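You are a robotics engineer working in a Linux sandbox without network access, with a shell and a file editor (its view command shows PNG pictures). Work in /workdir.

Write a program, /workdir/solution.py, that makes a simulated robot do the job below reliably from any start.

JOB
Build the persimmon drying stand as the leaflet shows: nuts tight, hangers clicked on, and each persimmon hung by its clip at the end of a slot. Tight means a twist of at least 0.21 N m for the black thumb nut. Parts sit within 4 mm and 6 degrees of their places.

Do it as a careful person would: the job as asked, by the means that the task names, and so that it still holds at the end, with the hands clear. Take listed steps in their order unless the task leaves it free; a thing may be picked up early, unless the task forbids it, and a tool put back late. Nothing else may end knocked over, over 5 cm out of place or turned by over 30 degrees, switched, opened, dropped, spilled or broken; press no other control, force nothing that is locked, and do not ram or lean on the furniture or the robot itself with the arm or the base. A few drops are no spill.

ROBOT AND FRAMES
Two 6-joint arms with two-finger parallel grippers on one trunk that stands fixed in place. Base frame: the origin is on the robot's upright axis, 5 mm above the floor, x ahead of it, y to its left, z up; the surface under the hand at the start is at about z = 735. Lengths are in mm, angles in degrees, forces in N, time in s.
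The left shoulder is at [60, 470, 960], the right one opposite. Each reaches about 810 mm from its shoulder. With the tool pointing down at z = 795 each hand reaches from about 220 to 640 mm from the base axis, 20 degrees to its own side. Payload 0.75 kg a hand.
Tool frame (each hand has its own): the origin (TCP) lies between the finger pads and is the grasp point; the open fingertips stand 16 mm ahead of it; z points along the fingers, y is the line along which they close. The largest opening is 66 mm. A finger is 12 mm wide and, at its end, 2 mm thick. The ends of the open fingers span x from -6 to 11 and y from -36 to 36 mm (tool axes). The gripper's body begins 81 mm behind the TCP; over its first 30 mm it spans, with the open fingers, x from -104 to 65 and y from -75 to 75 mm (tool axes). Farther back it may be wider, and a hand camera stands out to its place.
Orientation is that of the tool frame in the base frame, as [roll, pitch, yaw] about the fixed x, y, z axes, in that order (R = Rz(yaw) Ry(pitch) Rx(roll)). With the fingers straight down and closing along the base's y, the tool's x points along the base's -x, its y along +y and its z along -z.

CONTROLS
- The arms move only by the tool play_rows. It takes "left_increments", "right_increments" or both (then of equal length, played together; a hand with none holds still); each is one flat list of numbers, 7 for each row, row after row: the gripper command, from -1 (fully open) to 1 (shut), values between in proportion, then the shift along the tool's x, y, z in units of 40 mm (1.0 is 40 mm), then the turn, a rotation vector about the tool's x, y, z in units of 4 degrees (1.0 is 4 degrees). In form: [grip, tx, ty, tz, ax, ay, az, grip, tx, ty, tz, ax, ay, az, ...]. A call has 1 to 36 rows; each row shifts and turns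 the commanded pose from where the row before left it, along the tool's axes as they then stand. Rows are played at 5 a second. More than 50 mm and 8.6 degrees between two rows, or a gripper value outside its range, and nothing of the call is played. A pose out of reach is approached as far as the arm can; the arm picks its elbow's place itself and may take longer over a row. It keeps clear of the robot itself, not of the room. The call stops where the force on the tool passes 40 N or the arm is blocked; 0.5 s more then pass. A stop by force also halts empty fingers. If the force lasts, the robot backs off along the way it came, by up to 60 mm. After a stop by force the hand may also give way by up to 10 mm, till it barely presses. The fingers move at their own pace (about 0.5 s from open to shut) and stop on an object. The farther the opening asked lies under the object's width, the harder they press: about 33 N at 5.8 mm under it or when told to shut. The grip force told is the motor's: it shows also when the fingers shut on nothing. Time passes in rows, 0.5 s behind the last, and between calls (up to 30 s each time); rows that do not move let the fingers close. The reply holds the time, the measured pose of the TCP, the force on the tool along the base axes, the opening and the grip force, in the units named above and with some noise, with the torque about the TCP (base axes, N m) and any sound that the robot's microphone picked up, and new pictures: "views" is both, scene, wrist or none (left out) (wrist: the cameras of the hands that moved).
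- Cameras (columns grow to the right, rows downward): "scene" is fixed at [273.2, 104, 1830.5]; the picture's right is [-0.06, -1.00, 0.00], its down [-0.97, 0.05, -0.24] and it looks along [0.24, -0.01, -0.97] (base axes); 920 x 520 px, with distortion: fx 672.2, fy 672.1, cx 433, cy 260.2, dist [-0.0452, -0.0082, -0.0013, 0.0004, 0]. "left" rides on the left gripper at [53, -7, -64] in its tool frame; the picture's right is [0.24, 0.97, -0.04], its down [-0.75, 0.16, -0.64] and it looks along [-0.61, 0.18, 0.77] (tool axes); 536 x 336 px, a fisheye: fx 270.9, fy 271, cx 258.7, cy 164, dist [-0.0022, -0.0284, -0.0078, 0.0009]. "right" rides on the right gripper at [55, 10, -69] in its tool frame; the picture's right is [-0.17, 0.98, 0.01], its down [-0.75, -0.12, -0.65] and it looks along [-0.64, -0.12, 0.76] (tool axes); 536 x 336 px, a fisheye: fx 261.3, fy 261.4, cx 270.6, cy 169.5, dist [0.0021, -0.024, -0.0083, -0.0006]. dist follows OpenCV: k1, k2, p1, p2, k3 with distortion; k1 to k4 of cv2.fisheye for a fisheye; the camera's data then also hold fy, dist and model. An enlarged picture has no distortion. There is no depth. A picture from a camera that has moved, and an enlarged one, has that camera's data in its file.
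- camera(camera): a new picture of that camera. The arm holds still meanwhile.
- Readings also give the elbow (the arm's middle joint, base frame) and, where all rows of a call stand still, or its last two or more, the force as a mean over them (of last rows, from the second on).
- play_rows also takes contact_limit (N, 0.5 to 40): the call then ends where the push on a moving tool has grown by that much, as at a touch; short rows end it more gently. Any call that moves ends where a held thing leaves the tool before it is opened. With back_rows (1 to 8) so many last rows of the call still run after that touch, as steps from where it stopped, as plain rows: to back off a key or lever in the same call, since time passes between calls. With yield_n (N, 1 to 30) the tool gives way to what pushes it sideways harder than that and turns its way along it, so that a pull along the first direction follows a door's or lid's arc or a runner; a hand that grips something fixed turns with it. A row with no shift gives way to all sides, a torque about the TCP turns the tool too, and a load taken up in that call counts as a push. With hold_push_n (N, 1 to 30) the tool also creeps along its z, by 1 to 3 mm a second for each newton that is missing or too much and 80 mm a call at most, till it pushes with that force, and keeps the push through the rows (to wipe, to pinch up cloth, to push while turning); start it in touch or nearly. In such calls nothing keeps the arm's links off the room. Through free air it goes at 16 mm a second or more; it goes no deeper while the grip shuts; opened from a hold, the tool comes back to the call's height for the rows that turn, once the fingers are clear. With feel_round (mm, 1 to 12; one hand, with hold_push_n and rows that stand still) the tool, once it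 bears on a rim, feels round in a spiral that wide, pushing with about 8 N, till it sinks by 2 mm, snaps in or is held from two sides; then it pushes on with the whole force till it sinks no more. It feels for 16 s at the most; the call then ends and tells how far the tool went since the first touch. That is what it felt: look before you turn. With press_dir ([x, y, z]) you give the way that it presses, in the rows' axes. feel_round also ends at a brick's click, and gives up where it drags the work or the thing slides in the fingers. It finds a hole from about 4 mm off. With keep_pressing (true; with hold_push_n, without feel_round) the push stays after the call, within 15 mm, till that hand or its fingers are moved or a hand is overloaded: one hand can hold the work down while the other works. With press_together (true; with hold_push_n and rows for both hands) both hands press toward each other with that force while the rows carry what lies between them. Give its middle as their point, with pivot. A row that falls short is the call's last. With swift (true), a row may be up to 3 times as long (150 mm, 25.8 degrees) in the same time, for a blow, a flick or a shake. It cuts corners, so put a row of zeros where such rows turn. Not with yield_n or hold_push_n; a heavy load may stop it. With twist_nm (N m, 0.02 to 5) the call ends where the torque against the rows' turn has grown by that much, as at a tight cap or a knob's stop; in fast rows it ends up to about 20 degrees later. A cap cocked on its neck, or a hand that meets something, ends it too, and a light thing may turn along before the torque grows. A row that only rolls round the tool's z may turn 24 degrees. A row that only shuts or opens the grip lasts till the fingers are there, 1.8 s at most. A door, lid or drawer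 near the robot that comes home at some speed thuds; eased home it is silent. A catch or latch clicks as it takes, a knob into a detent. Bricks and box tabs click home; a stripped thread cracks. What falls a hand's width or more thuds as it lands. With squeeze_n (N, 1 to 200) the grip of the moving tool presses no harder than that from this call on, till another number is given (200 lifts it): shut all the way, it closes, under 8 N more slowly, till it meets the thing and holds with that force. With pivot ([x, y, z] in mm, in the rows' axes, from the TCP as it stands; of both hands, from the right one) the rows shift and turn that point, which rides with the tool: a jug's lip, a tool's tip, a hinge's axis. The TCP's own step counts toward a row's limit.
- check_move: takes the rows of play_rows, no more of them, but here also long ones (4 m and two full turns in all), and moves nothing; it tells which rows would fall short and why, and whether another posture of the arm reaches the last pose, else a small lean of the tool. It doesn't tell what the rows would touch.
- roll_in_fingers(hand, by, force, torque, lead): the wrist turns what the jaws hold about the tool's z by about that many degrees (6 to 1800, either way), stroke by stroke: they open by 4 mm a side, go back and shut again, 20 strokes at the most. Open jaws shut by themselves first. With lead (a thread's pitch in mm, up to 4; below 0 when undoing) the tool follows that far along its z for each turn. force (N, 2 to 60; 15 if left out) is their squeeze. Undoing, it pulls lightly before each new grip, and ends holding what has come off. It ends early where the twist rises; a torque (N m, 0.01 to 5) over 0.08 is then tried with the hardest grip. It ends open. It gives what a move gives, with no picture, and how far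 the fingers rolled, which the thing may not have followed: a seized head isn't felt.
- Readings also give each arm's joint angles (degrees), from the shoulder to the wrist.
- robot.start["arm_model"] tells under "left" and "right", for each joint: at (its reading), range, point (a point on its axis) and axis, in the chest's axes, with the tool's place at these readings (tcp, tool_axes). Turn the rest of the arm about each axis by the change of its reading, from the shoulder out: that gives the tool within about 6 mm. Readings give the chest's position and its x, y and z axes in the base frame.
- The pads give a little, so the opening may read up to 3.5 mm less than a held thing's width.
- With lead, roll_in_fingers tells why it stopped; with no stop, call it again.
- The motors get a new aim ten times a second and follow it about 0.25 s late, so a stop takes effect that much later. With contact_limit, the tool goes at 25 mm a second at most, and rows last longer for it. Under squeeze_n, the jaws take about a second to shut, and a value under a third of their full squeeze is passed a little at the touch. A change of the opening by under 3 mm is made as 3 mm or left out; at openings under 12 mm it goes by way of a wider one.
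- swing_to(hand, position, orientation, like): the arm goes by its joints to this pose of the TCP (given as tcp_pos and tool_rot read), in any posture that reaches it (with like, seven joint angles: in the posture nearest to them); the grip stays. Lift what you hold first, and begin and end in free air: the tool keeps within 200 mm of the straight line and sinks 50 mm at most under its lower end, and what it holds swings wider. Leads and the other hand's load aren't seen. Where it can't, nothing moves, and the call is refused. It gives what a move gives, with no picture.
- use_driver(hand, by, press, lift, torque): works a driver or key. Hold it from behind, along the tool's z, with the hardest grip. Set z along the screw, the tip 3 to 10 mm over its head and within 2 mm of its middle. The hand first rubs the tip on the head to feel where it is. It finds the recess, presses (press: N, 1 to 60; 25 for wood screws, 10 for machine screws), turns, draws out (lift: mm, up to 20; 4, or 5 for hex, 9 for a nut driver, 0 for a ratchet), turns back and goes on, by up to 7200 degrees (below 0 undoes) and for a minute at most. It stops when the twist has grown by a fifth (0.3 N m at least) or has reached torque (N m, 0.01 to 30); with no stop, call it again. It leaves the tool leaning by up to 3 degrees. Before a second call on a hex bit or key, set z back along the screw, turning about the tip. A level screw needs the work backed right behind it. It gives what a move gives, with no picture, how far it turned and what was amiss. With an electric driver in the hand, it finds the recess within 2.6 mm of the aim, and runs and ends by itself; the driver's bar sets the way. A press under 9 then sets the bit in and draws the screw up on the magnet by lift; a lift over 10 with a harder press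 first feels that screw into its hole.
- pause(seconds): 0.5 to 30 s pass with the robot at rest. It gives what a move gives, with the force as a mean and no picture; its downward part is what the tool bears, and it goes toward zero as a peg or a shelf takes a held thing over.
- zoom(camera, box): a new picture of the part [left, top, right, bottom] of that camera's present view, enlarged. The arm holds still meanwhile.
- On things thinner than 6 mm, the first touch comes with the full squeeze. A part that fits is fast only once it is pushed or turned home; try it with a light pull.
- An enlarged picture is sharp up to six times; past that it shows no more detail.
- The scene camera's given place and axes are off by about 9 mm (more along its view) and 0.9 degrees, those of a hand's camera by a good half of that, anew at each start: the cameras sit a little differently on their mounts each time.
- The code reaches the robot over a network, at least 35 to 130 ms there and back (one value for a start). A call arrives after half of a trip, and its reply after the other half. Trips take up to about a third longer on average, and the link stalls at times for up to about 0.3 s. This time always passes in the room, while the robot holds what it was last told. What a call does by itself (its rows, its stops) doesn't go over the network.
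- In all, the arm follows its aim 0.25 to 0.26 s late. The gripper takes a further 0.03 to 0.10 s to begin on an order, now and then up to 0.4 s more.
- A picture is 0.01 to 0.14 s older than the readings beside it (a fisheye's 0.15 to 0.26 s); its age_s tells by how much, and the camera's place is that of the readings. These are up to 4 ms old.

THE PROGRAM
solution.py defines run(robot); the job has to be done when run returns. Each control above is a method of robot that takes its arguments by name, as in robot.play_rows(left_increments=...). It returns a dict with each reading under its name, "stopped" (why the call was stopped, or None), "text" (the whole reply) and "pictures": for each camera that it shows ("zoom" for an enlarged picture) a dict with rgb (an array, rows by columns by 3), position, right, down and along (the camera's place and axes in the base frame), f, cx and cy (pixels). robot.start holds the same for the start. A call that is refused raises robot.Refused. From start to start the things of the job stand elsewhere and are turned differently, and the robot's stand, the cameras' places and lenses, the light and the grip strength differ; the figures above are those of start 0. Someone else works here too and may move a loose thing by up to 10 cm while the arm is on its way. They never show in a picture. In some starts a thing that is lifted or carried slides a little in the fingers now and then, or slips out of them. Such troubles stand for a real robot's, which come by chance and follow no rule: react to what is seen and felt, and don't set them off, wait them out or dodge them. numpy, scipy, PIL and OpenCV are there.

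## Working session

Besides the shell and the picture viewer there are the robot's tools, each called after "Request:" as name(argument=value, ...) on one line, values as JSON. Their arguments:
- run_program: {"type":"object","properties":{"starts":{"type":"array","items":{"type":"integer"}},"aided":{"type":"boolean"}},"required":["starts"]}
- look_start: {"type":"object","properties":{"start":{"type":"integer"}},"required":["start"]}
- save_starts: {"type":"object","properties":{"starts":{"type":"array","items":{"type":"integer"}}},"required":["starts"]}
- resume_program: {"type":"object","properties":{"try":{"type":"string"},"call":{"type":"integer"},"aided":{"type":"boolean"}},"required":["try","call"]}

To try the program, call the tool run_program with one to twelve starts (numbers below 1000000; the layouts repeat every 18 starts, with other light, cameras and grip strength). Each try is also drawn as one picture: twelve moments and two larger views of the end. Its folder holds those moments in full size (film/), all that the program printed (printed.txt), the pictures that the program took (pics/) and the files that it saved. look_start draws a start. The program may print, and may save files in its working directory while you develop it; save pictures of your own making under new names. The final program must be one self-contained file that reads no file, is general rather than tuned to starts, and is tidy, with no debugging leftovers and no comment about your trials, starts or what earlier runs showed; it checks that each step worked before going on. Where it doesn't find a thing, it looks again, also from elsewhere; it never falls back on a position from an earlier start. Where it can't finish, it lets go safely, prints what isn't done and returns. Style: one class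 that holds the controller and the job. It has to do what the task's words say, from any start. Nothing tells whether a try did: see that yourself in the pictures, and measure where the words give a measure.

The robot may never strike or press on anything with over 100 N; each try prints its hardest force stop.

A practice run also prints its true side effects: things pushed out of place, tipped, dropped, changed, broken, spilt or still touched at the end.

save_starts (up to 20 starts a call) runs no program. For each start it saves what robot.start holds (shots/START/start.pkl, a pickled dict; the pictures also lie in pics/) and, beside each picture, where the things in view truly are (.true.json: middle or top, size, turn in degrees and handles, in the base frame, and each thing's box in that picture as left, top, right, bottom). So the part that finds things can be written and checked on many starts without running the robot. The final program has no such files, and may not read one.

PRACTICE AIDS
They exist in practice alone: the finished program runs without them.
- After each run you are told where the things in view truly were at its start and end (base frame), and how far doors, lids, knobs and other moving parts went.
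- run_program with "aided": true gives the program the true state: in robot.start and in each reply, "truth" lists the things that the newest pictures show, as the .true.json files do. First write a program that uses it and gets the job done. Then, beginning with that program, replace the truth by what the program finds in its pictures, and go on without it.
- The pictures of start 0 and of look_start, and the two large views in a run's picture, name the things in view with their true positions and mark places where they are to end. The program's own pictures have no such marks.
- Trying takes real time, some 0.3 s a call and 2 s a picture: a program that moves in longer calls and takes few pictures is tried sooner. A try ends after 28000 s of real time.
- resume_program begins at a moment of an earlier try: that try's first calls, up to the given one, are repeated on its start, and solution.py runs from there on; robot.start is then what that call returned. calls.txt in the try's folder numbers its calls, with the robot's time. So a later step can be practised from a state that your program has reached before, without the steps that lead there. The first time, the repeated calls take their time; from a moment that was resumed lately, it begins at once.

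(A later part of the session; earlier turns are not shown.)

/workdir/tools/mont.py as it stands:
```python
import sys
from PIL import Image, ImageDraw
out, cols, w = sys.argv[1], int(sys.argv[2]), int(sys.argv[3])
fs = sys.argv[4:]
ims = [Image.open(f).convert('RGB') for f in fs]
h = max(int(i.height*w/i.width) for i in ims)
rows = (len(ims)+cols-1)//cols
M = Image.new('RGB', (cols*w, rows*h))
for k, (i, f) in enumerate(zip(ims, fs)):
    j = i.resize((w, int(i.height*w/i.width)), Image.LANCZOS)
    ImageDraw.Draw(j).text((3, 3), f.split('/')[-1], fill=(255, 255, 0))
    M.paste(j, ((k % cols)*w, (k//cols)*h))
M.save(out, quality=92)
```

View /workdir/tmp/a.jpg

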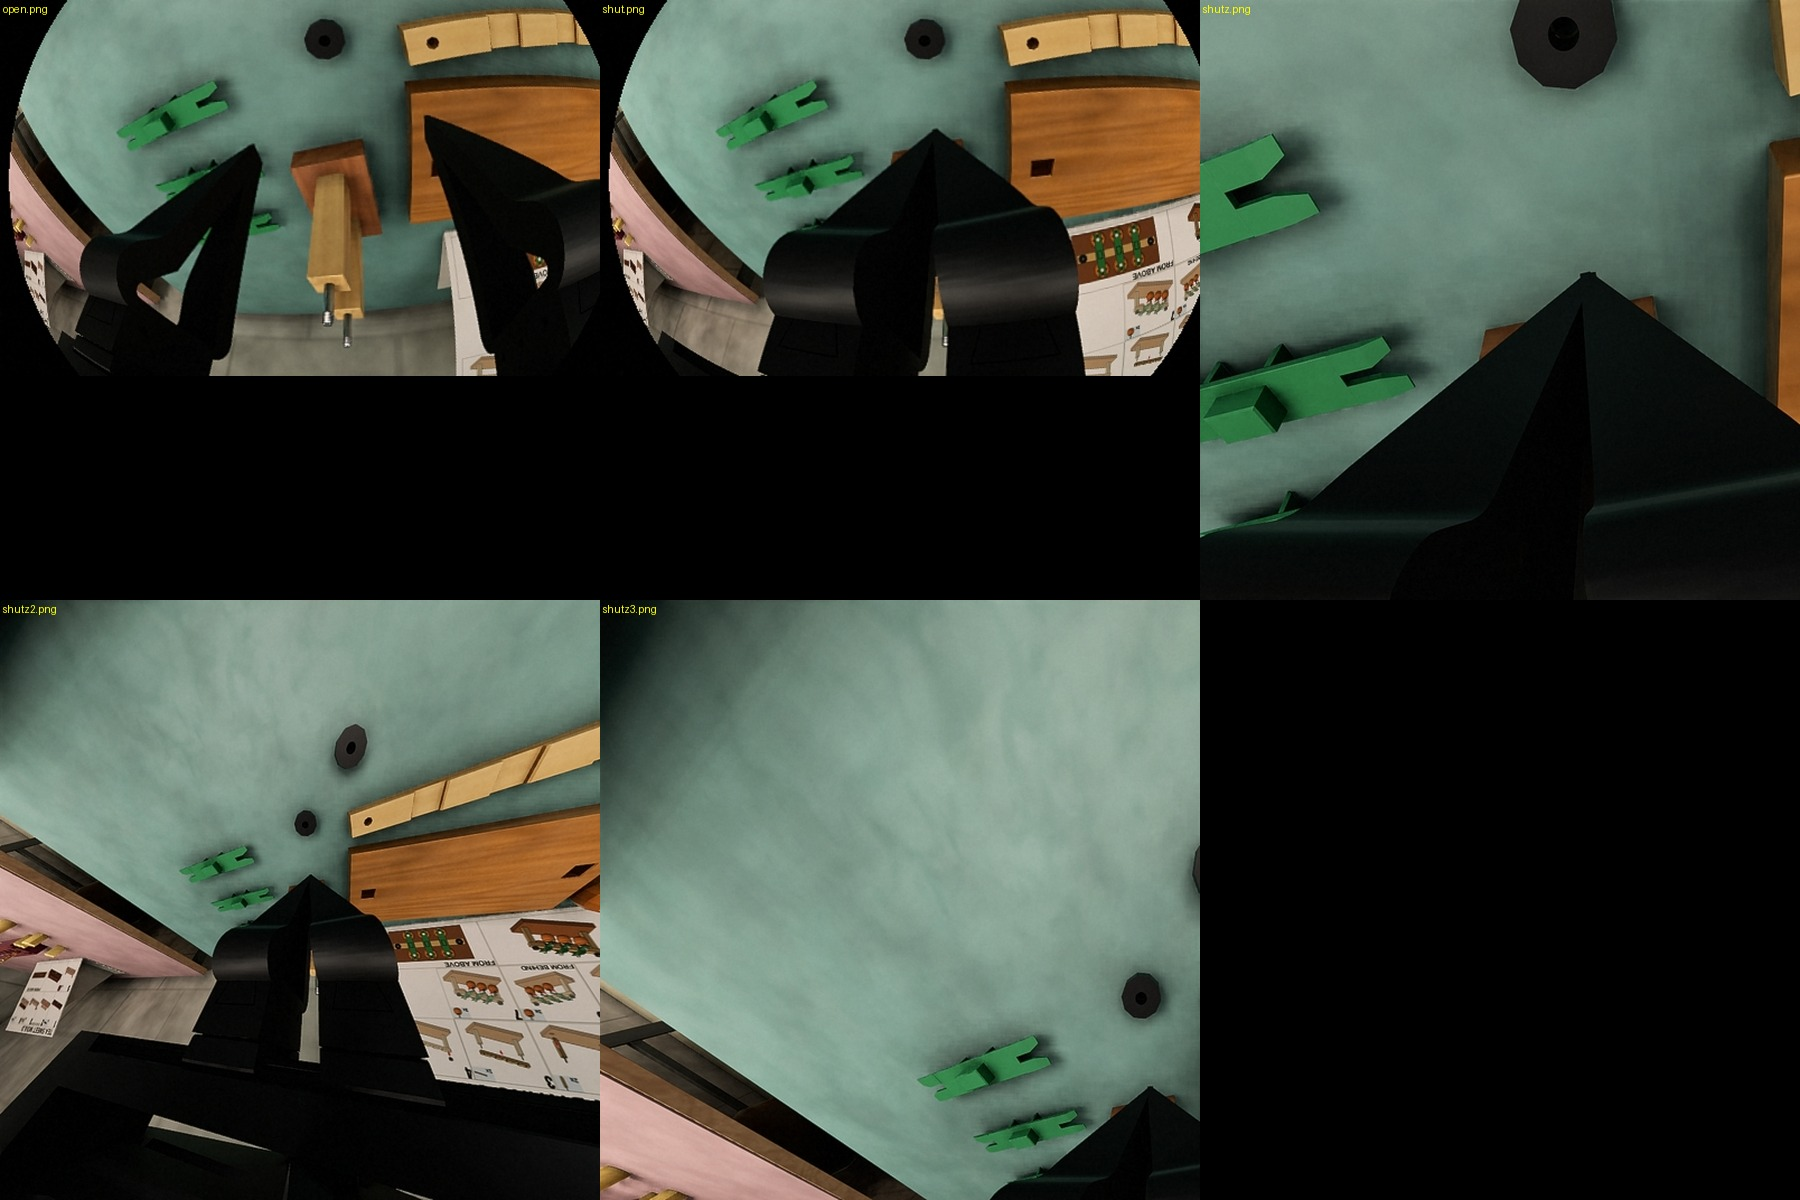

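```bash
mkdir -p /workdir/dev && cd /workdir && cat > dev/geo.py <<'EOF'
import numpy as np
import cv2
from scipy.spatial.transform import Rotation

UP = np.array([0.0, 0.0, 1.0])


def unit(v):
    v = np.asarray(v, float)
    return v / np.maximum(np.linalg.norm(v, axis=-1, keepdims=True), 1e-12)


def turn(vector):
    """Rotation matrix of a rotation vector in degrees."""
    return cv2.Rodrigues(np.radians(np.asarray(vector, float)))[0]


def turn_of(matrix):
    """Rotation vector, in degrees, of a rotation or a pose."""
    return Rotation.from_matrix(matrix[:3, :3]).as_rotvec(degrees=True)


def pose(position=(0, 0, 0), rotation=None):
    out = np.eye(4)
    out[:3, 3] = position
    if rotation is not None:
        out[:3, :3] = rotation
    return out


def flat_pose(x, y, z, yaw):
    return pose((x, y, z), turn((0, 0, yaw)))


def inverse(T):
    return pose(-T[:3, :3].T @ T[:3, 3], T[:3, :3].T)


def carry(T, points):
    return np.asarray(points, float) @ T[:3, :3].T + T[:3, 3]


def shifted(T, shift):
    return pose(T[:3, 3] + shift, T[:3, :3])


def yaw_of(T):
    return np.degrees(np.arctan2(T[1, 0], T[0, 0]))


def tilt_of(T):
    return np.degrees(np.arccos(np.clip(T[2, 2], -1, 1)))


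def wrap(angle, period=360.0):
    return (angle + period / 2) % period - period / 2


def gap(A, B):
    """Distance and angle between two poses."""
    return np.linalg.norm(A[:3, 3] - B[:3, 3]), np.linalg.norm(turn_of(A[:3, :3].T @ B[:3, :3]))


def blend(A, B, t):
    return pose(A[:3, 3] + t * (B[:3, 3] - A[:3, 3]), A[:3, :3] @ turn(t * turn_of(A[:3, :3].T @ B[:3, :3])))


def tool_axes(heading, lean=0.0):
    """Fingers down, closing across the heading, their tips leaning out along it."""
    return turn((0, 0, heading)) @ turn((0, 180 - lean, 0))


SHOULDER = {'left': np.array([60.0, 470.0, 960.0]), 'right': np.array([60.0, -470.0, 960.0])}
LINKS = np.array([[0, 0, 0], [59.7, 0, 300.0], [300.0, 0, 0], [0, 0, 0], [199.8, 0, 0], [0, 0, 0]])
AXES = np.array([[0, 0, 1], [0, 1, 0], [0, 1, 0], [1, 0, 0], [0, 1, 0], [1, 0, 0]], float)
ZERO = np.array([0, 0, 90.0, 0, 0, 0])
FLANGE = np.array([[0, 0, 1], [0, 1, 0], [-1, 0, 0]], float)


def chain(hand, q):
    """Tool pose, and each joint's point and axis, at these joint angles."""
    R, p, points, axes = np.eye(3), SHOULDER[hand], [], []
    for angle, axis, link in zip(q - ZERO, AXES, LINKS):
        points.append(p)
        axes.append(R @ axis)
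        R = R @ turn(axis * angle)
        p = p + R @ link
    return pose(p, R @ FLANGE), np.array(points), np.array(axes)


def forward(hand, q):
    return chain(hand, q)[0]


def backward(hand, T):
    """Joint angles, elbow up and wrist bent down, for a tool pose; None when out of reach."""
    w = T[:3, 3] - LINKS[4, 0] * T[:3, 2] - SHOULDER[hand]
    upper, fore, d = np.linalg.norm(LINKS[1]), LINKS[2, 0], np.linalg.norm(w)
    if not 60 < d < upper + fore:
        return None
    crook = np.degrees(np.arctan2(LINKS[1, 0], LINKS[1, 2]))
    q1 = np.degrees(np.arctan2(w[1], w[0]))
    q2 = np.degrees(np.arccos(w[2] / d) - np.arccos((upper**2 + d * d - fore**2) / (2 * upper * d))) - crook
    q3 = np.degrees(np.arccos((d * d - upper**2 - fore**2) / (2 * upper * fore))) + crook
    W = (turn((0, 0, q1)) @ turn((0, q2 + q3 - 90, 0))).T @ T[:3, :3] @ FLANGE.T
    wrist = np.degrees([np.arctan2(W[1, 0], -W[2, 0]), np.arccos(np.clip(W[0, 0], -1, 1)), np.arctan2(W[0, 1], W[0, 2])])
    return np.array([q1, q2, q3, *wrist])


def jacobian(hand, q):
    """Shift (mm) and turn (rad) of the tool for a radian of each joint."""
    T, points, axes = chain(hand, q)
    return np.vstack([np.cross(axes, T[:3, 3] - points).T, axes.T])


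def read_pose(reply, hand):
    return pose(reply[hand + '_tcp_pos'], Rotation.from_euler('xyz', reply[hand + '_tool_rot'], degrees=True).as_matrix())


def camera_pose(picture):
    u, _, vt = np.linalg.svd(np.column_stack([picture['right'], picture['down'], picture['along']]))
    return pose(picture['position'], u @ vt)


def project(lens, points):
    """Pixels of points that are given in the camera's frame."""
    x, y, z = np.moveaxis(np.asarray(points, float), -1, 0)
    model = lens.get('model')
    if model == 'fisheye':
        r = np.maximum(np.hypot(x, y), 1e-9)
        t = np.minimum(np.arctan2(r, z), 1.45)
        k = t * np.polyval([*lens['dist'][::-1], 1], t * t) / r
    else:
        k = 1 / np.maximum(z, 1.0)
        if model == 'radial':
            r2 = np.minimum((x * x + y * y) * k * k, 1.5)
            k = k * (1 + lens['dist'][0] * r2 + lens['dist'][1] * r2 * r2)
    return np.stack([lens['cx'] + lens['f'] * k * x, lens['cy'] + lens.get('fy', lens['f']) * k * y], -1)
EOF
python3 -c "
import sys; sys.path.insert(0,'dev')
from geo import *
import pickle
np.set_printoptions(precision=2,suppress=True,linewidth=200)
for s in range(18):
    d=pickle.load(open(f'shots/{s}/start.pkl','rb'))
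    for h in ('left','right'):
        T=read_pose(d,h); q=backward(h,T); m=d['arm_model'][h]; P=np.array(m['point'])
        at=np.array(m['at'])[[0,1,3,4,5,6]]*([-1,1,1,-1,1,-1] if h=='left' else 1)
        C=inverse(T)@camera_pose(d['pictures'][h])
        print(s,h[0],T[:3,3],(q-at), 'L %.1f %.1f %.1f'%(np.linalg.norm(P[3]-P[1]),np.linalg.norm(P[5]-P[3]),np.linalg.norm(m['tcp']-P[5])),C[:3,3],C[:3,2],d['pictures'][h]['f'],d['pictures'][h]['model'][0],d['pictures'][h]['rgb'].shape[1])
"

```

```text
0 l [ 318.5  156.5 1034.7] [ 0.01 -0.01  0.01  0.02 -0.02  0.  ] L 305.9 300.0 199.7 [ 53.53  -8.23 -63.42] [-0.61  0.18  0.77] 270.9 f 536
0 r [ 284.1  -58.7 1034.2] [-0.   -0.06  0.09  0.   -0.03  0.05] L 305.9 300.0 199.8 [ 54.66   9.68 -68.03] [-0.64 -0.12  0.76] 261.3 f 536
1 l [ 433.5  262.4 1001.5] [-0.   -0.11  0.11  0.01 -0.1  -0.02] L 305.9 300.0 199.7 [ 53.78 -12.24 -66.71] [-0.59  0.2   0.78] 283.3 f 536
1 r [ 334.5 -116.7 1015.3] [ 0.   -0.08  0.09 -0.03 -0.07  0.07] L 305.8 300.0 199.7 [ 51.07  11.62 -64.79] [-0.54 -0.12  0.83] 278.0 f 536
2 l [ 366.5  201.3 1019.2] [-0.02 -0.05  0.02  0.07 -0.03 -0.04] L 305.9 300.0 199.7 [ 46.74 -10.22 -64.19] [-0.52  0.12  0.84] 266.5 f 536
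2 r [ 270.5 -105.1 1072.9] [ 0.03 -0.03  0.02 -0.07 -0.01  0.08] L 305.8 300.1 199.7 [ 53.76  20.39 -65.62] [-0.57 -0.08  0.82] 261.0 f 536
3 l [ 349.5   59.5 1023.6] [-0.05 -0.01 -0.02  0.06  0.01 -0.09] L 305.9 300.0 199.7 [ 50.77  -8.   -64.78] [-0.62  0.15  0.77] 272.0 f 536
3 r [ 365.4 -204.  1030.1] [ 0.02 -0.04 -0.   -0.09 -0.01  0.1 ] L 305.8 300.0 199.8 [ 44.21  12.15 -62.06] [-0.58 -0.15  0.8 ] 262.0 f 536
4 l [ 341.3   95.1 1035.9] [ 0.01 -0.08  0.09  0.   -0.06 -0.05] L 305.8 300.0 199.7 [ 46.71 -16.   -65.83] [-0.57  0.11  0.81] 276.3 f 536
4 r [ 348.6 -230.6 1004.7] [ 0.02 -0.04  0.04 -0.02 -0.08  0.07] L 305.8 299.9 199.7 [ 46.54   5.64 -64.21] [-0.65 -0.11  0.75] 261.2 f 536
5 l [ 320.6  151.2 1030.5] [-0.   -0.   -0.05  0.02  0.07 -0.  ] L 305.9 299.9 199.7 [ 55.26 -17.87 -67.94] [-0.63  0.14  0.76] 271.7 f 536
5 r [ 310.9 -170.2 1076.7] [-0.04 -0.05  0.06  0.02 -0.05  0.04] L 305.8 300.0 199.7 [ 50.83  14.46 -64.7 ] [-0.61 -0.22  0.76] 252.8 f 536
6 l [ 352.6  225.3 1032.5] [-0.01 -0.01  0.    0.02  0.03 -0.09] L 305.9 300.0 199.7 [ 56.01  -8.79 -67.61] [-0.6   0.19  0.78] 272.9 f 536
6 r [ 274.3  -94.2 1072.6] [-0.01 -0.1   0.13 -0.01 -0.1   0.08] L 305.9 299.9 199.7 [ 49.73   6.63 -63.51] [-0.58 -0.18  0.79] 256.4 f 536
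7 l [ 269.5  106.9 1075.6] [-0.   -0.05  0.04  0.01  0.02 -0.1 ] L 305.8 300.0 199.7 [ 54.17 -11.31 -66.94] [-0.6   0.15  0.79] 259.5 f 536
7 r [ 324.9 -140.2 1023.6] [-0.01 -0.05  0.05  0.01 -0.03  0.08] L 305.8 300.0 199.7 [ 51.43  10.77 -60.67] [-0.57 -0.2   0.8 ] 251.6 f 536
8 l [ 314.4  163.3 1057.5] [-0.02 -0.04  0.05  0.04 -0.03 -0.09] L 305.8 300.0 199.7 [ 47.57 -13.12 -66.99] [-0.63  0.16  0.76] 270.6 f 536
8 r [ 331.1 -125.6 1034.2] [-0.01 -0.06  0.04  0.01 -0.    0.01] L 305.8 300.0 199.7 [ 53.44  14.82 -64.39] [-0.59 -0.13  0.8 ] 261.8 f 536
9 l [ 330.8  128.5 1031. ] [ 0.01 -0.05  0.07  0.09 -0.05  0.  ] L 305.9 300.0 199.8 [ 53.75 -15.49 -66.41] [-0.54  0.08  0.84] 270.7 f 536
9 r [ 334.1 -116.6  984.7] [ 0.03 -0.03  0.01 -0.03  0.02  0.09] L 305.8 300.0 199.7 [ 49.35  16.73 -63.84] [-0.5  -0.18  0.85] 275.9 f 536
10 l [ 374.5  185.3 1016.4] [-0.03 -0.02  0.02  0.1  -0.04 -0.07] L 305.8 300.1 199.8 [ 55.48  -9.04 -64.4 ] [-0.59  0.14  0.8 ] 254.9 f 536
10 r [ 337.2 -107.  1039.6] [ 0.04 -0.08  0.08 -0.09 -0.02  0.1 ] L 305.9 300.0 199.7 [ 50.09  19.49 -67.47] [-0.63 -0.14  0.76] 272.0 f 536
11 l [ 345.    80.4 1034.5] [-0.03  0.04 -0.11  0.08  0.06 -0.09] L 305.8 300.0 199.7 [ 56.68 -15.68 -66.33] [-0.6   0.12  0.79] 278.3 f 536
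11 r [ 396.8 -251.8 1025.9] [ 0.01 -0.05  0.03 -0.05  0.03  0.1 ] L 305.9 300.0 199.7 [ 50.08  13.43 -65.1 ] [-0.65 -0.13  0.75] 262.3 f 536
12 l [ 307.1  177.9 1087.4] [-0.01  0.05 -0.11  0.03  0.09 -0.04] L 305.9 300.0 199.7 [ 51.79 -17.47 -68.17] [-0.58  0.21  0.79] 273.7 f 536
12 r [ 331.1 -124.  1022.8] [ 0.05 -0.03  0.03 -0.03 -0.01  0.05] L 305.9 300.0 199.7 [ 48.45  16.02 -64.93] [-0.5  -0.19  0.85] 277.0 f 536
13 l [ 324.4  142.3 1033.3] [-0.03  0.02 -0.04  0.07 -0.   -0.09] L 305.9 299.9 199.8 [ 51.19 -11.2  -67.28] [-0.62  0.21  0.76] 273.7 f 536
13 r [ 338.7 -103.5 1013.4] [-0.01 -0.09  0.1  -0.02 -0.04  0.07] L 305.9 300.0 199.7 [ 51.05   8.2  -67.22] [-0.6  -0.09  0.8 ] 247.3 f 536
14 l [ 381.2  298.6 1026.4] [ 0.05 -0.04  0.05  0.01 -0.04  0.04] L 305.8 299.9 199.8 [ 53.89 -16.54 -65.86] [-0.6   0.12  0.79] 258.4 f 536
14 r [353.1 -24.6 989.7] [-0.01 -0.05  0.09 -0.04 -0.06  0.03] L 305.8 300.0 199.7 [ 47.42  14.91 -62.4 ] [-0.57 -0.12  0.82] 264.4 f 536
15 l [ 376.1  183.7 1001.2] [ 0.01  0.   -0.01  0.04 -0.03  0.02] L 305.8 300.0 199.7 [ 46.33 -12.73 -63.01] [-0.56  0.09  0.82] 277.0 f 536
15 r [345.4 -76.9 996.4] [ 0.03 -0.07  0.1  -0.05 -0.05  0.04] L 305.9 299.9 199.7 [ 53.97   9.59 -65.17] [-0.61 -0.16  0.78] 250.2 f 536
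16 l [ 273.1   98.5 1070.1] [-0.    0.02 -0.03  0.01  0.03 -0.02] L 305.8 300.0 199.7 [ 51.73  -8.81 -63.55] [-0.62  0.12  0.77] 257.1 f 536
16 r [ 417.5 -212.1  987.7] [-0.02 -0.12  0.13  0.01 -0.08  0.03] L 305.9 300.0 199.8 [ 49.38  11.24 -66.05] [-0.62 -0.23  0.75] 250.2 f 536
17 l [366.2 201.3 984.1] [ 0.02 -0.03  0.04 -0.02 -0.06 -0.05] L 305.9 300.0 199.8 [ 50.75 -14.17 -61.21] [-0.58  0.1   0.81] 280.1 f 536
17 r [ 392.  -145.5  978.7] [ 0.01 -0.07  0.11 -0.04 -0.08  0.02] L 305.9 300.1 199.7 [ 47.04  16.28 -67.15] [-0.59 -0.11  0.8 ] 255.1 f 536
```

```bash
cd /workdir && cat > solution.py <<'EOF'
import sys; sys.path.insert(0,'/workdir/dev')
from geo import *
import pickle, time
np.set_printoptions(precision=2, suppress=True, linewidth=200)
def run(robot):
    cmd = {h: read_pose(robot.start, h) for h in SHOULDER}
    log = []; pics = []
    st = {'r': robot.start}
    def go(h, T, g=-1, step=35):
        d, a = gap(cmd[h], T); n = int(max(d/step, a/7, 0))+1
        rows = []; A = cmd[h]; P = A
        for i in range(n):
            B = blend(A, T, (i+1)/n); D = inverse(P)@B; P = B
            rows += [g, *(D[:3,3]/40), *(turn_of(D)/4)]
        r = robot.play_rows(**{h+'_increments': [float(x) for x in rows]})
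        cmd[h] = T; st['r'] = r
        if r['stopped']: print('STOP', r['stopped'])
        qc, qm = backward(h, T), backward(h, read_pose(r, h))
        J = jacobian(h, qm); tau = J[:3].T@np.array(r[h+'_force'])/1000 + J[3:].T@np.array(r[h+'_wrist_torque'])
        print(h[0], 'dq', qc-backward(h, A), 'lag', qc-qm, 'tau', tau)
        log.append((h, T, {k: v for k, v in r.items() if k != 'pictures'}))
        return r
    sc = robot.start['pictures']['scene']; S = inverse(camera_pose(sc))
    def zs(name, X, half):
        P = carry(S, X); u, v = project(sc, P); hh = half*sc['f']/P[2]
        box = [max(0,u-hh*1.6), max(0,v-hh), min(919,u+hh*1.6), min(519,v+hh)]
        if box[2]-box[0] < 10 or box[3]-box[1] < 10: return
        q = robot.zoom(camera='scene', box=[int(b) for b in box])['pictures']['zoom']
        pics.append(dict(name=name, cam='scene', pic=q, read={h: read_pose(st['r'], h) for h in cmd}, cmd=dict(cmd)))
    park = {'left': pose((140,215,1030), tool_axes(-72)), 'right': pose((140,-215,1030), tool_axes(72))}
    for h in cmd: go(h, park[h])
    q = robot.camera(camera='scene')['pictures']['scene']
    pics.append(dict(name='all', cam='scene', pic=q))
    seen = {}
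    for t in robot.start['truth']:
        n = t['name'].split()[-1]; seen[n] = seen.get(n,0)+1
        if seen[n] <= 2: zs(n+str(seen[n]), t['centre'], max(45, max(t['size'])*0.55))
    so = [t for t in robot.start['truth'] if 'sole' in t['name']][0]
    rng = np.random.default_rng(1)
    for h, sg in (('right', -1), ('left', 1)):
        k = 0
        while k < 22:
            p = np.array([rng.uniform(380, 540), so['centre'][1] + sg*rng.uniform(-80, 110), so['centre'][2]+rng.uniform(150, 240)])
            T = pose(p, tool_axes(-sg*rng.uniform(-30, 100), rng.uniform(-5, 35)))
            q = backward(h, T)
            if q is None or q[2] < 28 or q[1] > 66: continue
            k += 1
            r = go(h, T)
            z = robot.zoom(camera=h, box=[70,0,470,230])['pictures']['zoom']
            pics.append(dict(name=f'{h}{k}', cam=h, pic=z, read={h: read_pose(r, h)}, cmd=dict(cmd)))
            if k % 4 == 0: zs(f'grip_{h}{k}', T[:3,3]-T[:3,2]*50, 110)
        go(h, park[h])
    pickle.dump(dict(log=log, pics=pics, start=robot.start), open('data.pkl', 'wb'))
EOF
```

```text
(no output)
```

Request:
run_program(starts=[16,2,15], aided=true)

```text
start 16: the program ran to its end; ended at 113 s after 114 calls; force stops 0; side effects: none; picture: runs/004_start16/film.png
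truly, at the start (base frame, mm): drying stand sole middle [566.0, -1.0, 760.0], turned -97.0 degrees; notched beam middle [425.0, 5.0, 757.0], turned -90.0 degrees; stand post middle [538.0, -249.0, 833.0], turned 87.0 degrees; stand post middle [604.0, -252.0, 833.0], turned 176.0 degrees; peeled persimmon middle [363.0, 212.0, 786.0], turned -127.0 degrees; peeled persimmon middle [523.0, 241.0, 786.0], turned -82.0 degrees; peeled persimmon middle [651.0, 213.0, 786.0], turned -101.0 degrees; peeled persimmon middle [471.0, 313.0, 786.0], turned -67.0 degrees; peeled persimmon middle [558.0, 339.0, 786.0], turned -84.0 degrees; peeled persimmon middle [658.0, 359.0, 786.0], turned -93.0 degrees; black thumb nut middle [404.0, -214.0, 754.0], turned -59.0 degrees; black thumb nut middle [351.0, -148.0, 754.0], turned -112.0 degrees; green fruit hanger middle [417.0, -389.0, 763.0], turned 0.0 degrees; green fruit hanger middle [503.0, -394.0, 763.0], turned 1.0 degrees; green fruit hanger middle [593.0, -416.0, 763.0], turned 4.0 degrees; post block middle [571.0, -251.0, 760.0], turned -93.0 degrees
truly, at the end (base frame, mm): drying stand sole middle [566.0, -1.0, 760.0], turned -97.0 degrees; notched beam middle [425.0, 5.0, 757.0], turned -90.0 degrees; stand post middle [538.0, -249.0, 833.0], turned 87.0 degrees; stand post middle [604.0, -252.0, 833.0], turned 176.0 degrees; peeled persimmon middle [363.0, 212.0, 786.0], turned -127.0 degrees; peeled persimmon middle [523.0, 241.0, 786.0], turned -82.0 degrees; peeled persimmon middle [651.0, 213.0, 786.0], turned -101.0 degrees; peeled persimmon middle [471.0, 313.0, 786.0], turned -67.0 degrees; peeled persimmon middle [558.0, 339.0, 786.0], turned -84.0 degrees; peeled persimmon middle [658.0, 359.0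, 786.0], turned -93.0 degrees; black thumb nut middle [404.0, -214.0, 754.0], turned -59.0 degrees; black thumb nut middle [351.0, -148.0, 754.0], turned -112.0 degrees; green fruit hanger middle [417.0, -389.0, 763.0], turned 0.0 degrees; green fruit hanger middle [503.0, -394.0, 763.0], turned 1.0 degrees; green fruit hanger middle [593.0, -416.0, 763.0], turned 4.0 degrees
6  22.96] lag [ 0.1  -2.19  0.87 -0.12 -0.74  0.25] tau [ 0.14 -1.18 -4.06 -0.07 -3.18 -0.02]
l dq [  -1.66   -4.82    6.85   33.98   15.17 -102.09] lag [ 0.12  0.7  -0.77  0.49  0.62 -0.23] tau [ 0.99  1.21  3.28 -0.41  2.29  0.02]
l dq [  1.51   6.43 -15.72 -34.51   2.39 118.11] lag [ 0.09  0.55 -0.2  -0.22 -0.16  0.44] tau [ 0.1   1.35  3.67  0.24  3.09 -0.03]
l dq [  4.19 -13.76  18.59   5.73   5.42 -94.78] lag [ 0.26 -1.81  0.44 -0.04  0.15 -0.28] tau [-0.11  0.02 -2.85 -0.03 -2.63  0.01]
l dq [  8.63   6.8  -13.78  -6.66 -14.85  81.6 ] lag [ 0.07  0.21  0.27 -0.09 -0.89  0.65] tau [ 0.26  0.99  3.34  0.25  2.95 -0.02]
l dq [-12.42   2.22   0.08  10.65   7.88 -36.06] lag [-0.33  0.08  0.77  0.49 -0.47 -0.89] tau [-0.16  0.93  3.62 -0.17  3.09 -0.01]
l dq [  9.69   8.11 -13.95  -1.91  19.49  54.24] lag [-0.08  0.58 -0.15  0.54  0.12  0.06] tau [ 0.02  2.4   3.98 -0.04  3.2  -0.  ]
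l dq [ -9.88   1.1   -4.23   6.69  -6.26 -85.63] lag [-0.21 -0.27  1.3   0.29 -0.94 -0.44] tau [ 0.17  1.26  2.51 -0.14  2.48  0.03]
l dq [  0.31  -6.79  21.8  -10.08  -7.3  -23.97] lag [ 0.24 -2.13  1.11 -0.12 -0.72 -0.09] tau [-0.05 -1.03 -4.07  0.01 -3.35  0.03]
l dq [ -0.28   6.75 -25.43   6.44  13.83  26.28] lag [-0.05  1.1  -1.34  0.47  0.55  0.57] tau [ 0.19  2.08  3.48 -0.11  3.21 -0.01]
l dq [ 15.49  -8.82  32.37 -24.85 -40.49  92.19] lag [ 0.22  0.45 -0.05 -0.34 -0.22  0.59] tau [-0.89  0.58  2.59  0.1   2.15  0.01]
l dq [ -18.68   -3.18    1.13   32.54   14.83 -102.09] lag [-0.3   0.56 -0.42  0.35  0.41 -0.66] tau [ 0.66  0.89  3.36 -0.12  2.47 -0.  ]
l dq [ -0.41  10.9  -23.1    9.92   6.92  -2.87] lag [-0.28  0.22 -0.27  0.62  0.4  -0.33] tau [ 1.34  1.84  3.63 -0.14  3.17  0.01]
l dq [  9.28 -12.77  19.63 -21.12   5.33  22.25] lag [ 0.02 -2.02  0.95  0.07  0.15  0.11] tau [-0.63 -0.69 -3.67 -0.19 -3.21 -0.01]
l dq [ -4.86   1.41   4.52   9.21 -17.79  -1.18] lag [-0.1  -0.37 -0.21  0.37  0.19  0.08] tau [-0.24 -1.39 -2.54  0.09 -1.47  0.03]
l dq [  7.64  -0.34 -11.47 -12.73  23.53  91.83] lag [-0.02  0.48 -0.93  0.34  0.84  0.2 ] tau [ 0.25  1.74  3.51  0.2   2.37 -0.01]
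l dq [ -0.53  11.76 -13.26  -6.77  -3.39   0.44] lag [-0.3   0.93 -1.04 -0.14 -0.27 -0.14] tau [-0.51  2.4   4.06  0.17  3.41  0.  ]
l dq [ -4.55 -11.47  18.9   13.56  -5.51 -97.69] lag [-0.23 -1.9   0.54  0.42  0.3  -0.87] tau [-0.04 -1.34 -4.13  0.05 -3.35  0.02]
l dq [-23.82 -53.05  56.41  -4.46   1.33  43.09] lag [-0.12 -0.17 -0.39 -0.51  0.85  0.44] tau [-0.   -0.05 -2.51  0.01 -1.83 -0.01]

start 2: the program ran to its end; ended at 97 s after 113 calls; force stops 0; side effects: none; picture: runs/004_start2/film.png
truly, at the start (base frame, mm): drying stand sole middle [594.0, 92.0, 746.0], turned -101.0 degrees; notched beam middle [395.0, 34.0, 744.0], turned -84.0 degrees; stand post middle [625.0, -180.0, 815.0], turned 98.0 degrees; stand post middle [687.0, -170.0, 815.0], turned 98.0 degrees; peeled persimmon middle [412.0, 307.0, 770.0], turned -105.0 degrees; peeled persimmon middle [486.0, 338.0, 770.0], turned -83.0 degrees; peeled persimmon middle [636.0, 320.0, 770.0], turned -98.0 degrees; peeled persimmon middle [274.0, 381.0, 770.0], turned -64.0 degrees; peeled persimmon middle [433.0, 407.0, 770.0], turned -104.0 degrees; peeled persimmon middle [492.0, 446.0, 770.0], turned -89.0 degrees; black thumb nut middle [524.0, -205.0, 741.0], turned -96.0 degrees; black thumb nut middle [543.0, -132.0, 741.0], turned -92.0 degrees; green fruit hanger middle [480.0, -374.0, 749.0], turned 9.0 degrees; green fruit hanger middle [572.0, -333.0, 749.0], turned 11.0 degrees; green fruit hanger middle [678.0, -328.0, 749.0], turned -23.0 degrees
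truly, at the end (base frame, mm): drying stand sole middle [594.0, 92.0, 746.0], turned -101.0 degrees; notched beam middle [395.0, 34.0, 744.0], turned -84.0 degrees; stand post middle [625.0, -180.0, 815.0], turned 98.0 degrees; stand post middle [687.0, -170.0, 815.0], turned 98.0 degrees; peeled persimmon middle [412.0, 307.0, 770.0], turned -105.0 degrees; peeled persimmon middle [486.0, 338.0, 770.0], turned -83.0 degrees; peeled persimmon middle [636.0, 320.0, 770.0], turned -98.0 degrees; peeled persimmon middle [274.0, 381.0, 770.0], turned -64.0 degrees; peeled persimmon middle [433.0, 407.0, 770.0], turned -104.0 degrees; peeled persimmon middle [492.0, 446.0, 770.0], turned -89.0 degrees; black thumb nut middle [524.0, -205.0, 741.0], turned -96.0 degrees; black thumb nut middle [543.0, -132.0, 741.0], turned -92.0 degrees; green fruit hanger middle [480.0, -374.0, 749.0], turned 9.0 degrees; green fruit hanger middle [572.0, -333.0, 749.0], turned 11.0 degrees; green fruit hanger middle [678.0, -328.0, 749.0], turned -23.0 degrees
.77  19.66 -21.42  -9.87  26.65   1.74] lag [-0.15  0.98 -0.91 -0.52  0.17  0.21] tau [-0.09  1.07  3.18  0.04  2.19 -0.01]
l dq [ -6.37  -1.7   -1.34  14.19  -4.93 -49.51] lag [-0.06 -1.14 -0.15 -0.   -0.14 -0.17] tau [ 0.39  1.82  2.31 -0.18  1.08  0.03]
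l dq [  5.57 -24.62  42.84   0.43 -27.4   27.32] lag [ 0.43 -1.56  0.92 -0.5  -0.85  1.1 ] tau [-0.26  0.15 -2.46  0.1  -1.51 -0.03]
l dq [  9.99  30.4  -53.95 -19.    16.09  57.04] lag [ 0.09  0.83 -1.1  -0.3   0.1   0.43] tau [-0.65  2.07  3.95 -0.02  2.84  0.  ]
l dq [ -6.   -14.62  21.54   5.55  15.17  -3.22] lag [-0.02 -1.7   0.3   0.16  0.65  0.07] tau [-0.02 -0.66 -3.43  0.01 -2.7   0.08]
l dq [ 16.35 -25.05  38.71 -32.39 -31.57  55.74] lag [ 0.3  -1.19  0.46 -0.73 -0.43  0.59] tau [ 0.78  0.37 -2.25 -0.16 -1.41  0.02]
l dq [ -9.49  40.01 -66.91  27.47  27.7  -50.71] lag [-0.21  0.02  0.12  0.3   0.09 -0.44] tau [-0.34  1.81  3.52 -0.04  2.9  -0.02]
l dq [ -7.96 -20.84  43.44   2.59  -7.71  33.31] lag [-0.17 -1.74  0.49 -0.03 -0.08  0.69] tau [ 0.29 -0.07 -3.1   0.01 -2.11 -0.03]
l dq [ 19.14  -8.62  12.24 -25.37 -11.    26.59] lag [ 0.24 -0.94 -0.14 -0.47  0.07  0.46] tau [ 0.62  0.11 -2.49 -0.22 -1.57  0.02]
l dq [-22.84  19.07 -32.11  22.59  15.49 -39.72] lag [ 0.09  1.2  -1.67 -0.19  0.78  0.32] tau [-0.08  2.04  3.74  0.1   2.13  0.  ]
l dq [  5.65   8.69 -14.76   6.38  15.29  -7.75] lag [ 0.22  0.85 -1.25 -0.04  0.55 -0.12] tau [-0.15  1.19  3.48 -0.14  2.71  0.03]
l dq [  2.92 -25.86  38.71  -0.6  -25.06 -33.01] lag [ 0.18 -1.46  0.36  0.03 -0.38 -0.18] tau [-0.2  -0.3  -3.15 -0.08 -1.98  0.02]
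l dq [-6.94  0.62 -6.11 -0.72 -2.82  4.14] lag [-0.14 -0.64 -0.89 -0.13 -0.33  0.47] tau [0.52 1.31 1.68 0.26 0.87 0.01]
l dq [ 23.38  20.01 -32.14 -20.45  22.77  70.67] lag [-0.01  1.28 -1.75 -0.07  0.67  0.46] tau [-0.92  1.92  3.85  0.36  2.76 -0.  ]
l dq [-18.37  -6.54  19.85  20.14  -6.31 -37.56] lag [-0.14 -1.13 -0.04  0.3   0.51 -0.3 ] tau [ 0.1  -0.29 -2.72 -0.   -2.29  0.  ]
l dq [  5.24  -0.71  -0.66   0.48   2.83 -22.11] lag [ 0.37 -1.35 -0.95 -0.2   0.67  0.25] tau [-0.29  0.85 -0.78 -0.17 -1.23  0.01]
l dq [ -2.46 -17.79  25.69   6.74 -23.32 -36.1 ] lag [-0.15 -1.24  0.12  0.23 -0.28 -0.22] tau [-0.03 -0.26 -2.87  0.08 -1.68 -0.02]
l dq [  4.1   24.14 -42.95  -4.83  29.17  -2.75] lag [ 0.3   1.48 -2.13 -0.15  1.11  0.19] tau [0.47 1.49 3.46 0.17 2.48 0.04]
l dq [-37.02 -53.57  60.99  -2.12  -3.41  27.38] lag [ 0.28 -0.89  0.34 -0.81  0.63  1.18] tau [ 0.08 -0.24 -2.52  0.14 -1.71 -0.  ]

start 15: the program ran to its end; ended at 93 s after 114 calls; force stops 0; side effects: none; picture: runs/004_start15/film.png
truly, at the start (base frame, mm): drying stand sole middle [591.0, 102.0, 746.0], turned -95.0 degrees; notched beam middle [446.0, 111.0, 744.0], turned -84.0 degrees; stand post middle [543.0, -181.0, 811.0], turned 87.0 degrees; stand post middle [602.0, -184.0, 811.0], turned 87.0 degrees; peeled persimmon middle [319.0, 213.0, 769.0], turned -79.0 degrees; peeled persimmon middle [528.0, 311.0, 769.0], turned -97.0 degrees; peeled persimmon middle [599.0, 300.0, 769.0], turned -102.0 degrees; peeled persimmon middle [306.0, 367.0, 769.0], turned -103.0 degrees; peeled persimmon middle [508.0, 388.0, 769.0], turned -89.0 degrees; peeled persimmon middle [612.0, 443.0, 769.0], turned -104.0 degrees; black thumb nut middle [373.0, -106.0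, 741.0], turned -58.0 degrees; black thumb nut middle [433.0, -122.0, 741.0], turned -66.0 degrees; green fruit hanger middle [475.0, -366.0, 749.0], turned -14.0 degrees; green fruit hanger middle [584.0, -354.0, 749.0], turned 32.0 degrees; green fruit hanger middle [737.0, -210.0, 749.0], turned 19.0 degrees; post block middle [572.0, -183.0, 746.0], turned -93.0 degrees
truly, at the end (base frame, mm): drying stand sole middle [591.0, 102.0, 746.0], turned -95.0 degrees; notched beam middle [446.0, 111.0, 744.0], turned -84.0 degrees; stand post middle [543.0, -181.0, 811.0], turned 87.0 degrees; stand post middle [602.0, -184.0, 811.0], turned 87.0 degrees; peeled persimmon middle [319.0, 213.0, 769.0], turned -79.0 degrees; peeled persimmon middle [528.0, 311.0, 769.0], turned -97.0 degrees; peeled persimmon middle [599.0, 300.0, 769.0], turned -102.0 degrees; peeled persimmon middle [306.0, 367.0, 769.0], turned -103.0 degrees; peeled persimmon middle [508.0, 388.0, 769.0], turned -89.0 degrees; peeled persimmon middle [612.0, 443.0, 769.0], turned -104.0 degrees; black thumb nut middle [373.0, -106.0, 741.0], turned -58.0 degrees; black thumb nut middle [433.0, -122.0, 741.0], turned -66.0 degrees; green fruit hanger middle [475.0, -366.0, 749.0], turned -14.0 degrees; green fruit hanger middle [584.0, -354.0, 749.0], turned 32.0 degrees; green fruit hanger middle [737.0, -210.0, 749.0], turned 19.0 degrees
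.48  20.27 -32.21 -20.29  22.99  70.92] lag [-0.01  0.69 -0.78  0.06  0.24  0.3 ] tau [-1.27  1.84  4.24  0.25  3.15 -0.01]
l dq [-18.51  -6.8   20.2   20.29  -6.8  -37.94] lag [-0.26 -1.75  0.81  0.17  0.12 -0.5 ] tau [ 0.43 -1.15 -3.99  0.1  -2.8  -0.03]
l dq [  5.31  -0.57  -0.9    0.5    2.93 -22.06] lag [ 0.3  -1.58 -0.26  0.03  0.57 -0.26] tau [ 0.06  0.68 -1.98 -0.03 -2.12  0.03]
l dq [ -2.29 -17.64  25.15   6.44 -23.04 -35.86] lag [-0.15 -1.55  0.41  0.48 -0.17 -0.16] tau [ 0.12 -0.51 -3.56  0.15 -2.07 -0.01]
l dq [  3.9   23.68 -41.78  -4.6   28.55  -3.06] lag [ 0.15  1.05 -1.39  0.06  0.9  -0.09] tau [0.2  2.15 4.53 0.05 3.03 0.01]
l dq [ -6.76   1.92   1.4    3.33  -4.87 -17.04] lag [-0.29  0.62  0.27  0.3  -0.55 -0.42] tau [-0.19 -0.98  0.02 -0.09  0.67  0.03]
l dq [ -9.79   4.88  -6.21  26.96  -0.74 -34.61] lag [-0.2   0.78 -0.72  0.53  0.32 -0.08] tau [ 1.5   2.27  4.35 -0.65  3.21  0.  ]
l dq [  4.79 -14.    15.36 -29.52   3.33  35.01] lag [ 0.3  -2.17  0.94 -0.47  0.09  0.47] tau [-0.6  -0.59 -3.87 -0.11 -3.25 -0.03]
l dq [ 10.61   6.21  -1.73  14.18 -11.23 -18.04] lag [ 0.21  1.16 -1.09  0.23 -0.27 -0.15] tau [ 0.89  1.62  3.94 -0.28  2.81 -0.01]
l dq [-12.52  -4.36  -0.69 -17.51   2.01  64.05] lag [ 0.07 -0.16 -0.76 -0.46  0.37  0.7 ] tau [0.21 2.46 3.53 0.14 1.78 0.  ]
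l dq [ -2.58  -4.27   7.6    5.87   3.54 -44.73] lag [-0.04 -1.52 -0.08  0.04  0.84 -0.16] tau [-0.16 -0.15 -3.55  0.01 -3.03 -0.01]
l dq [  8.13  21.12 -31.69  -8.31  10.69  69.53] lag [ 0.18  0.9  -0.96 -0.1   0.37  0.31] tau [-0.33  2.56  4.82  0.01  3.9  -0.01]
l dq [  2.35 -10.53  22.14   2.66  -5.54 -68.41] lag [ 0.16 -1.87  0.41  0.1  -0.02 -0.2 ] tau [-0.21 -0.84 -4.21 -0.06 -3.35  0.03]
l dq [ 18.38 -13.81  36.51 -39.18 -33.7  125.49] lag [ 0.16 -0.22  0.28  0.16  0.48  0.08] tau [ 0.45 -0.61 -2.3  -0.35 -1.37  0.05]
l dq [-10.09  -4.45 -11.51  37.16  13.26 -74.6 ] lag [-0.26 -0.58 -1.29  0.57  0.93 -0.42] tau [ 0.42  2.    2.13  0.16  0.58 -0.  ]
l dq [-4.18  6.66 -1.82 -5.39 -4.37 20.46] lag [ 0.06  1.01 -0.87 -0.42 -0.11  1.07] tau [-0.66  1.    3.49 -0.01  2.3   0.02]
l dq [  3.74   4.19  -7.98   8.83  10.79 -40.54] lag [ 0.27  0.56 -0.43  0.27  0.21 -0.21] tau [ 0.03  1.31  4.17 -0.07  2.51 -0.01]
l dq [ -5.43 -11.6   13.35 -19.67  -3.89  79.18] lag [-0.07 -1.15 -0.17 -0.31  0.94  0.28] tau [ 0.8  -0.04 -3.22 -0.02 -2.51  0.01]
l dq [-34.56 -33.95  23.46  18.54  18.53 -69.23] lag [ 0.77 -0.99 -0.26 -0.81  1.43  0.78] tau [ 0.26 -0.22 -3.07  0.17 -2.09 -0.01]
```

```bash
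cd /workdir; cat runs/004_start16/printed.txt | head -30; python3 - <<'EOF'
import pickle
from PIL import Image
for s in (16,2,15):
    D=pickle.load(open(f'runs/004_start{s}/data.pkl','rb'))
    for p in D['pics']:
        Image.fromarray(p['pic']['rgb']).save(f"tmp/p{s}_{p['name']}.png")
EOF
python3 tools/mont.py tmp/a.jpg 3 620 tmp/p2_all.png tmp/p2_grip_right*.png tmp/p15_grip_right*.png tmp/p15_grip_left4.png
```

```text
l dq [-12.42 -31.56  44.77  -0.   -14.01  59.48] lag [-0.12 -0.68  0.05 -0.19  0.02  0.4 ] tau [ 0.28 -0.1  -2.28  0.2  -1.16 -0.03]
r dq [ 36.76 -34.26  32.95   0.03   0.67 -35.24] lag [-0.15 -0.98  0.16  0.7   0.41 -0.83] tau [ 0.16 -0.07 -2.65  0.11 -1.88 -0.01]
r dq [-32.25  55.   -54.21   6.09  -5.24 -54.6 ] lag [-0.44  0.46  0.36  0.44 -0.72 -0.33] tau [-0.29  1.46  3.92 -0.33  2.8   0.  ]
r dq [  4.87  11.57 -26.04  -5.83  22.81  57.81] lag [ 0.06  0.16  0.5   0.03 -0.47  0.22] tau [-0.01  3.15  4.55  0.01  3.64  0.01]
r dq [  9.67   0.05   8.56 -31.5  -26.4   64.96] lag [ 0.05  0.27 -0.01 -0.19 -0.11  0.57] tau [-2.18  1.81  4.    0.29  3.63  0.05]
r dq [ -5.56 -18.58  26.16   8.48 -12.62 -15.8 ] lag [-0.24 -2.4   1.13  0.59 -0.36 -0.14] tau [ 1.12 -0.23 -3.41 -0.23 -2.7  -0.02]
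r dq [  7.24  17.97 -35.28  -2.75  25.08  13.19] lag [-0.01 -0.25  1.24  0.1  -0.39  1.01] tau [-2.12  1.7   3.66 -0.03  3.87  0.02]
r dq [ -10.62  -25.76   39.81   34.38  -13.71 -105.9 ] lag [-0.43 -1.63 -0.08  0.56 -0.1  -0.49] tau [0.63 2.38 1.96 0.02 0.37 0.02]
r dq [  9.26  25.5  -37.27  -4.56  -5.52  30.73] lag [ 0.1   0.2   0.21  0.3  -0.68  0.58] tau [ 0.04  3.22  4.66 -0.09  3.65 -0.  ]
r dq [ -5.1  -12.53  24.69  12.23 -13.99 -21.77] lag [-0.43 -2.36  1.04  0.95 -0.99 -0.6 ] tau [-0.63 -0.11 -3.59  0.07 -2.94 -0.04]
r dq [  6.28  -2.24  -4.87 -26.44  21.25  63.45] lag [-0.13 -0.53 -0.18  0.26  0.11  0.12] tau [-0.73  2.18  3.11  0.07  1.79  0.03]
r dq [ -9.51 -16.22  29.1   28.82 -22.35 -71.42] lag [-0.36 -1.7   0.59  0.78 -0.61 -0.41] tau [-0.23 -0.53 -3.3   0.23 -2.02 -0.03]
r dq [  4.67  11.41  -9.92 -23.33  17.37  72.81] lag [-0.06  0.61 -0.43  0.13  0.13  0.43] tau [-0.49  1.35  3.88  0.    2.37 -0.02]
r dq [ -4.56  11.28 -27.82   7.03  -4.35 -39.74] lag [-0.36  0.49 -0.29  0.5  -0.57 -0.25] tau [-0.3   2.37  4.42 -0.17  3.34  0.01]
r dq [  1.72  11.56 -14.12   1.04  26.85 -44.84] lag [ 0.07  0.39  0.05 -0.07 -0.25 -0.06] tau [ 0.05  2.61  4.23 -0.04  3.67  0.03]
r dq [  5.51  -1.11   3.95   2.47 -21.95  34.63] lag [ 0.11 -0.12  0.15 -0.02 -0.37  0.75] tau [-0.41 -2.01 -2.4   0.02 -1.63  0.01]
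r dq [  0.14 -10.19  14.09  -5.64   4.98  13.74] lag [-0.16 -2.19  0.2   0.33  0.37  0.12] tau [-0.44 -1.14 -4.26 -0.1  -3.78 -0.  ]
r dq [-8.96 -3.63  1.17 -6.61  4.27 30.58] lag [-0.43 -1.74 -1.06  0.05  0.48  0.22] tau [ 0.18  2.52  1.3   0.23 -0.15 -0.01]
r dq [  0.81  -9.3   14.72  18.3  -17.99 -56.39] lag [-0.16 -2.    0.71  0.56 -0.61 -0.19] tau [-0.26 -0.44 -3.8   0.18 -2.87 -0.  ]
r dq [ 12.81  14.64 -15.07 -26.8   19.82 101.28] lag [ 0.07  0.83 -1.07  0.11  0.43  0.52] tau [-1.05  1.92  4.15  0.16  3.01  0.  ]
r dq [-17.3  -17.66  23.36  20.07 -16.08 -93.36] lag [-0.25 -1.49 -0.09  0.29  0.35 -0.3 ] tau [ 0.21 -0.24 -3.48  0.14 -2.76 -0.01]
r dq [ 20.26  17.53 -30.28 -37.19  13.79  87.96] lag [ 0.1   0.34 -0.02 -0.22 -0.15  0.9 ] tau [-2.04  1.93  3.92  0.32  3.37  0.  ]
r dq [ -22.5   -18.35   38.7    46.3   -20.34 -114.79] lag [-0.12 -0.25 -0.13  0.21 -0.16  0.07] tau [ 0.18  1.23  1.59 -0.18  0.55 -0.04]
r dq [  9.87  13.44 -29.12 -14.94   0.16  47.68] lag [-0.02  0.74 -0.66 -0.12 -0.13  0.59] tau [-0.07  1.41  3.91  0.05  2.87  0.03]
r dq [ 23.25 -54.39  59.67   0.38  24.17  -0.19] lag [ 0.2  -1.15  0.81  0.7   0.04  0.42] tau [-0.07  0.1  -2.44 -0.17 -1.81 -0.05]
l dq [ 27.4   36.01 -28.39  -7.83 -22.07  28.9 ] lag [ 0.11  1.44 -1.47 -0.1  -0.12  0.06] tau [-0.12  0.66  3.09  0.18  2.13  0.02]
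l dq [ -1.85  12.99 -15.84   7.98  16.55 -39.04] lag [-0.28  0.71 -0.44  0.47  0.05 -0.74] tau [0.18 1.53 3.75 0.04 2.28 0.01]
l dq [  3.61  -1.64   3.93 -30.3  -20.03  73.88] lag [ 0.29  0.72 -0.71 -0.07  0.17  0.5 ] tau [-1.14  0.69  2.8   0.3   1.83  0.03]
l dq [-11.72  20.93 -37.71  30.83  29.89 -70.36] lag [-0.22  0.09  0.54  0.42 -0.29 -0.6 ] tau [0.16 2.18 3.94 0.01 3.45 0.01]
l dq [  2.91  -8.76  18.66  -6.31 -24.86  22.96] lag [ 0.1  -2.19  0.87 -0.12 -0.74  0.25] tau [ 0.14 -1.18 -4.06 -0.07 -3.18 -0.02]
```

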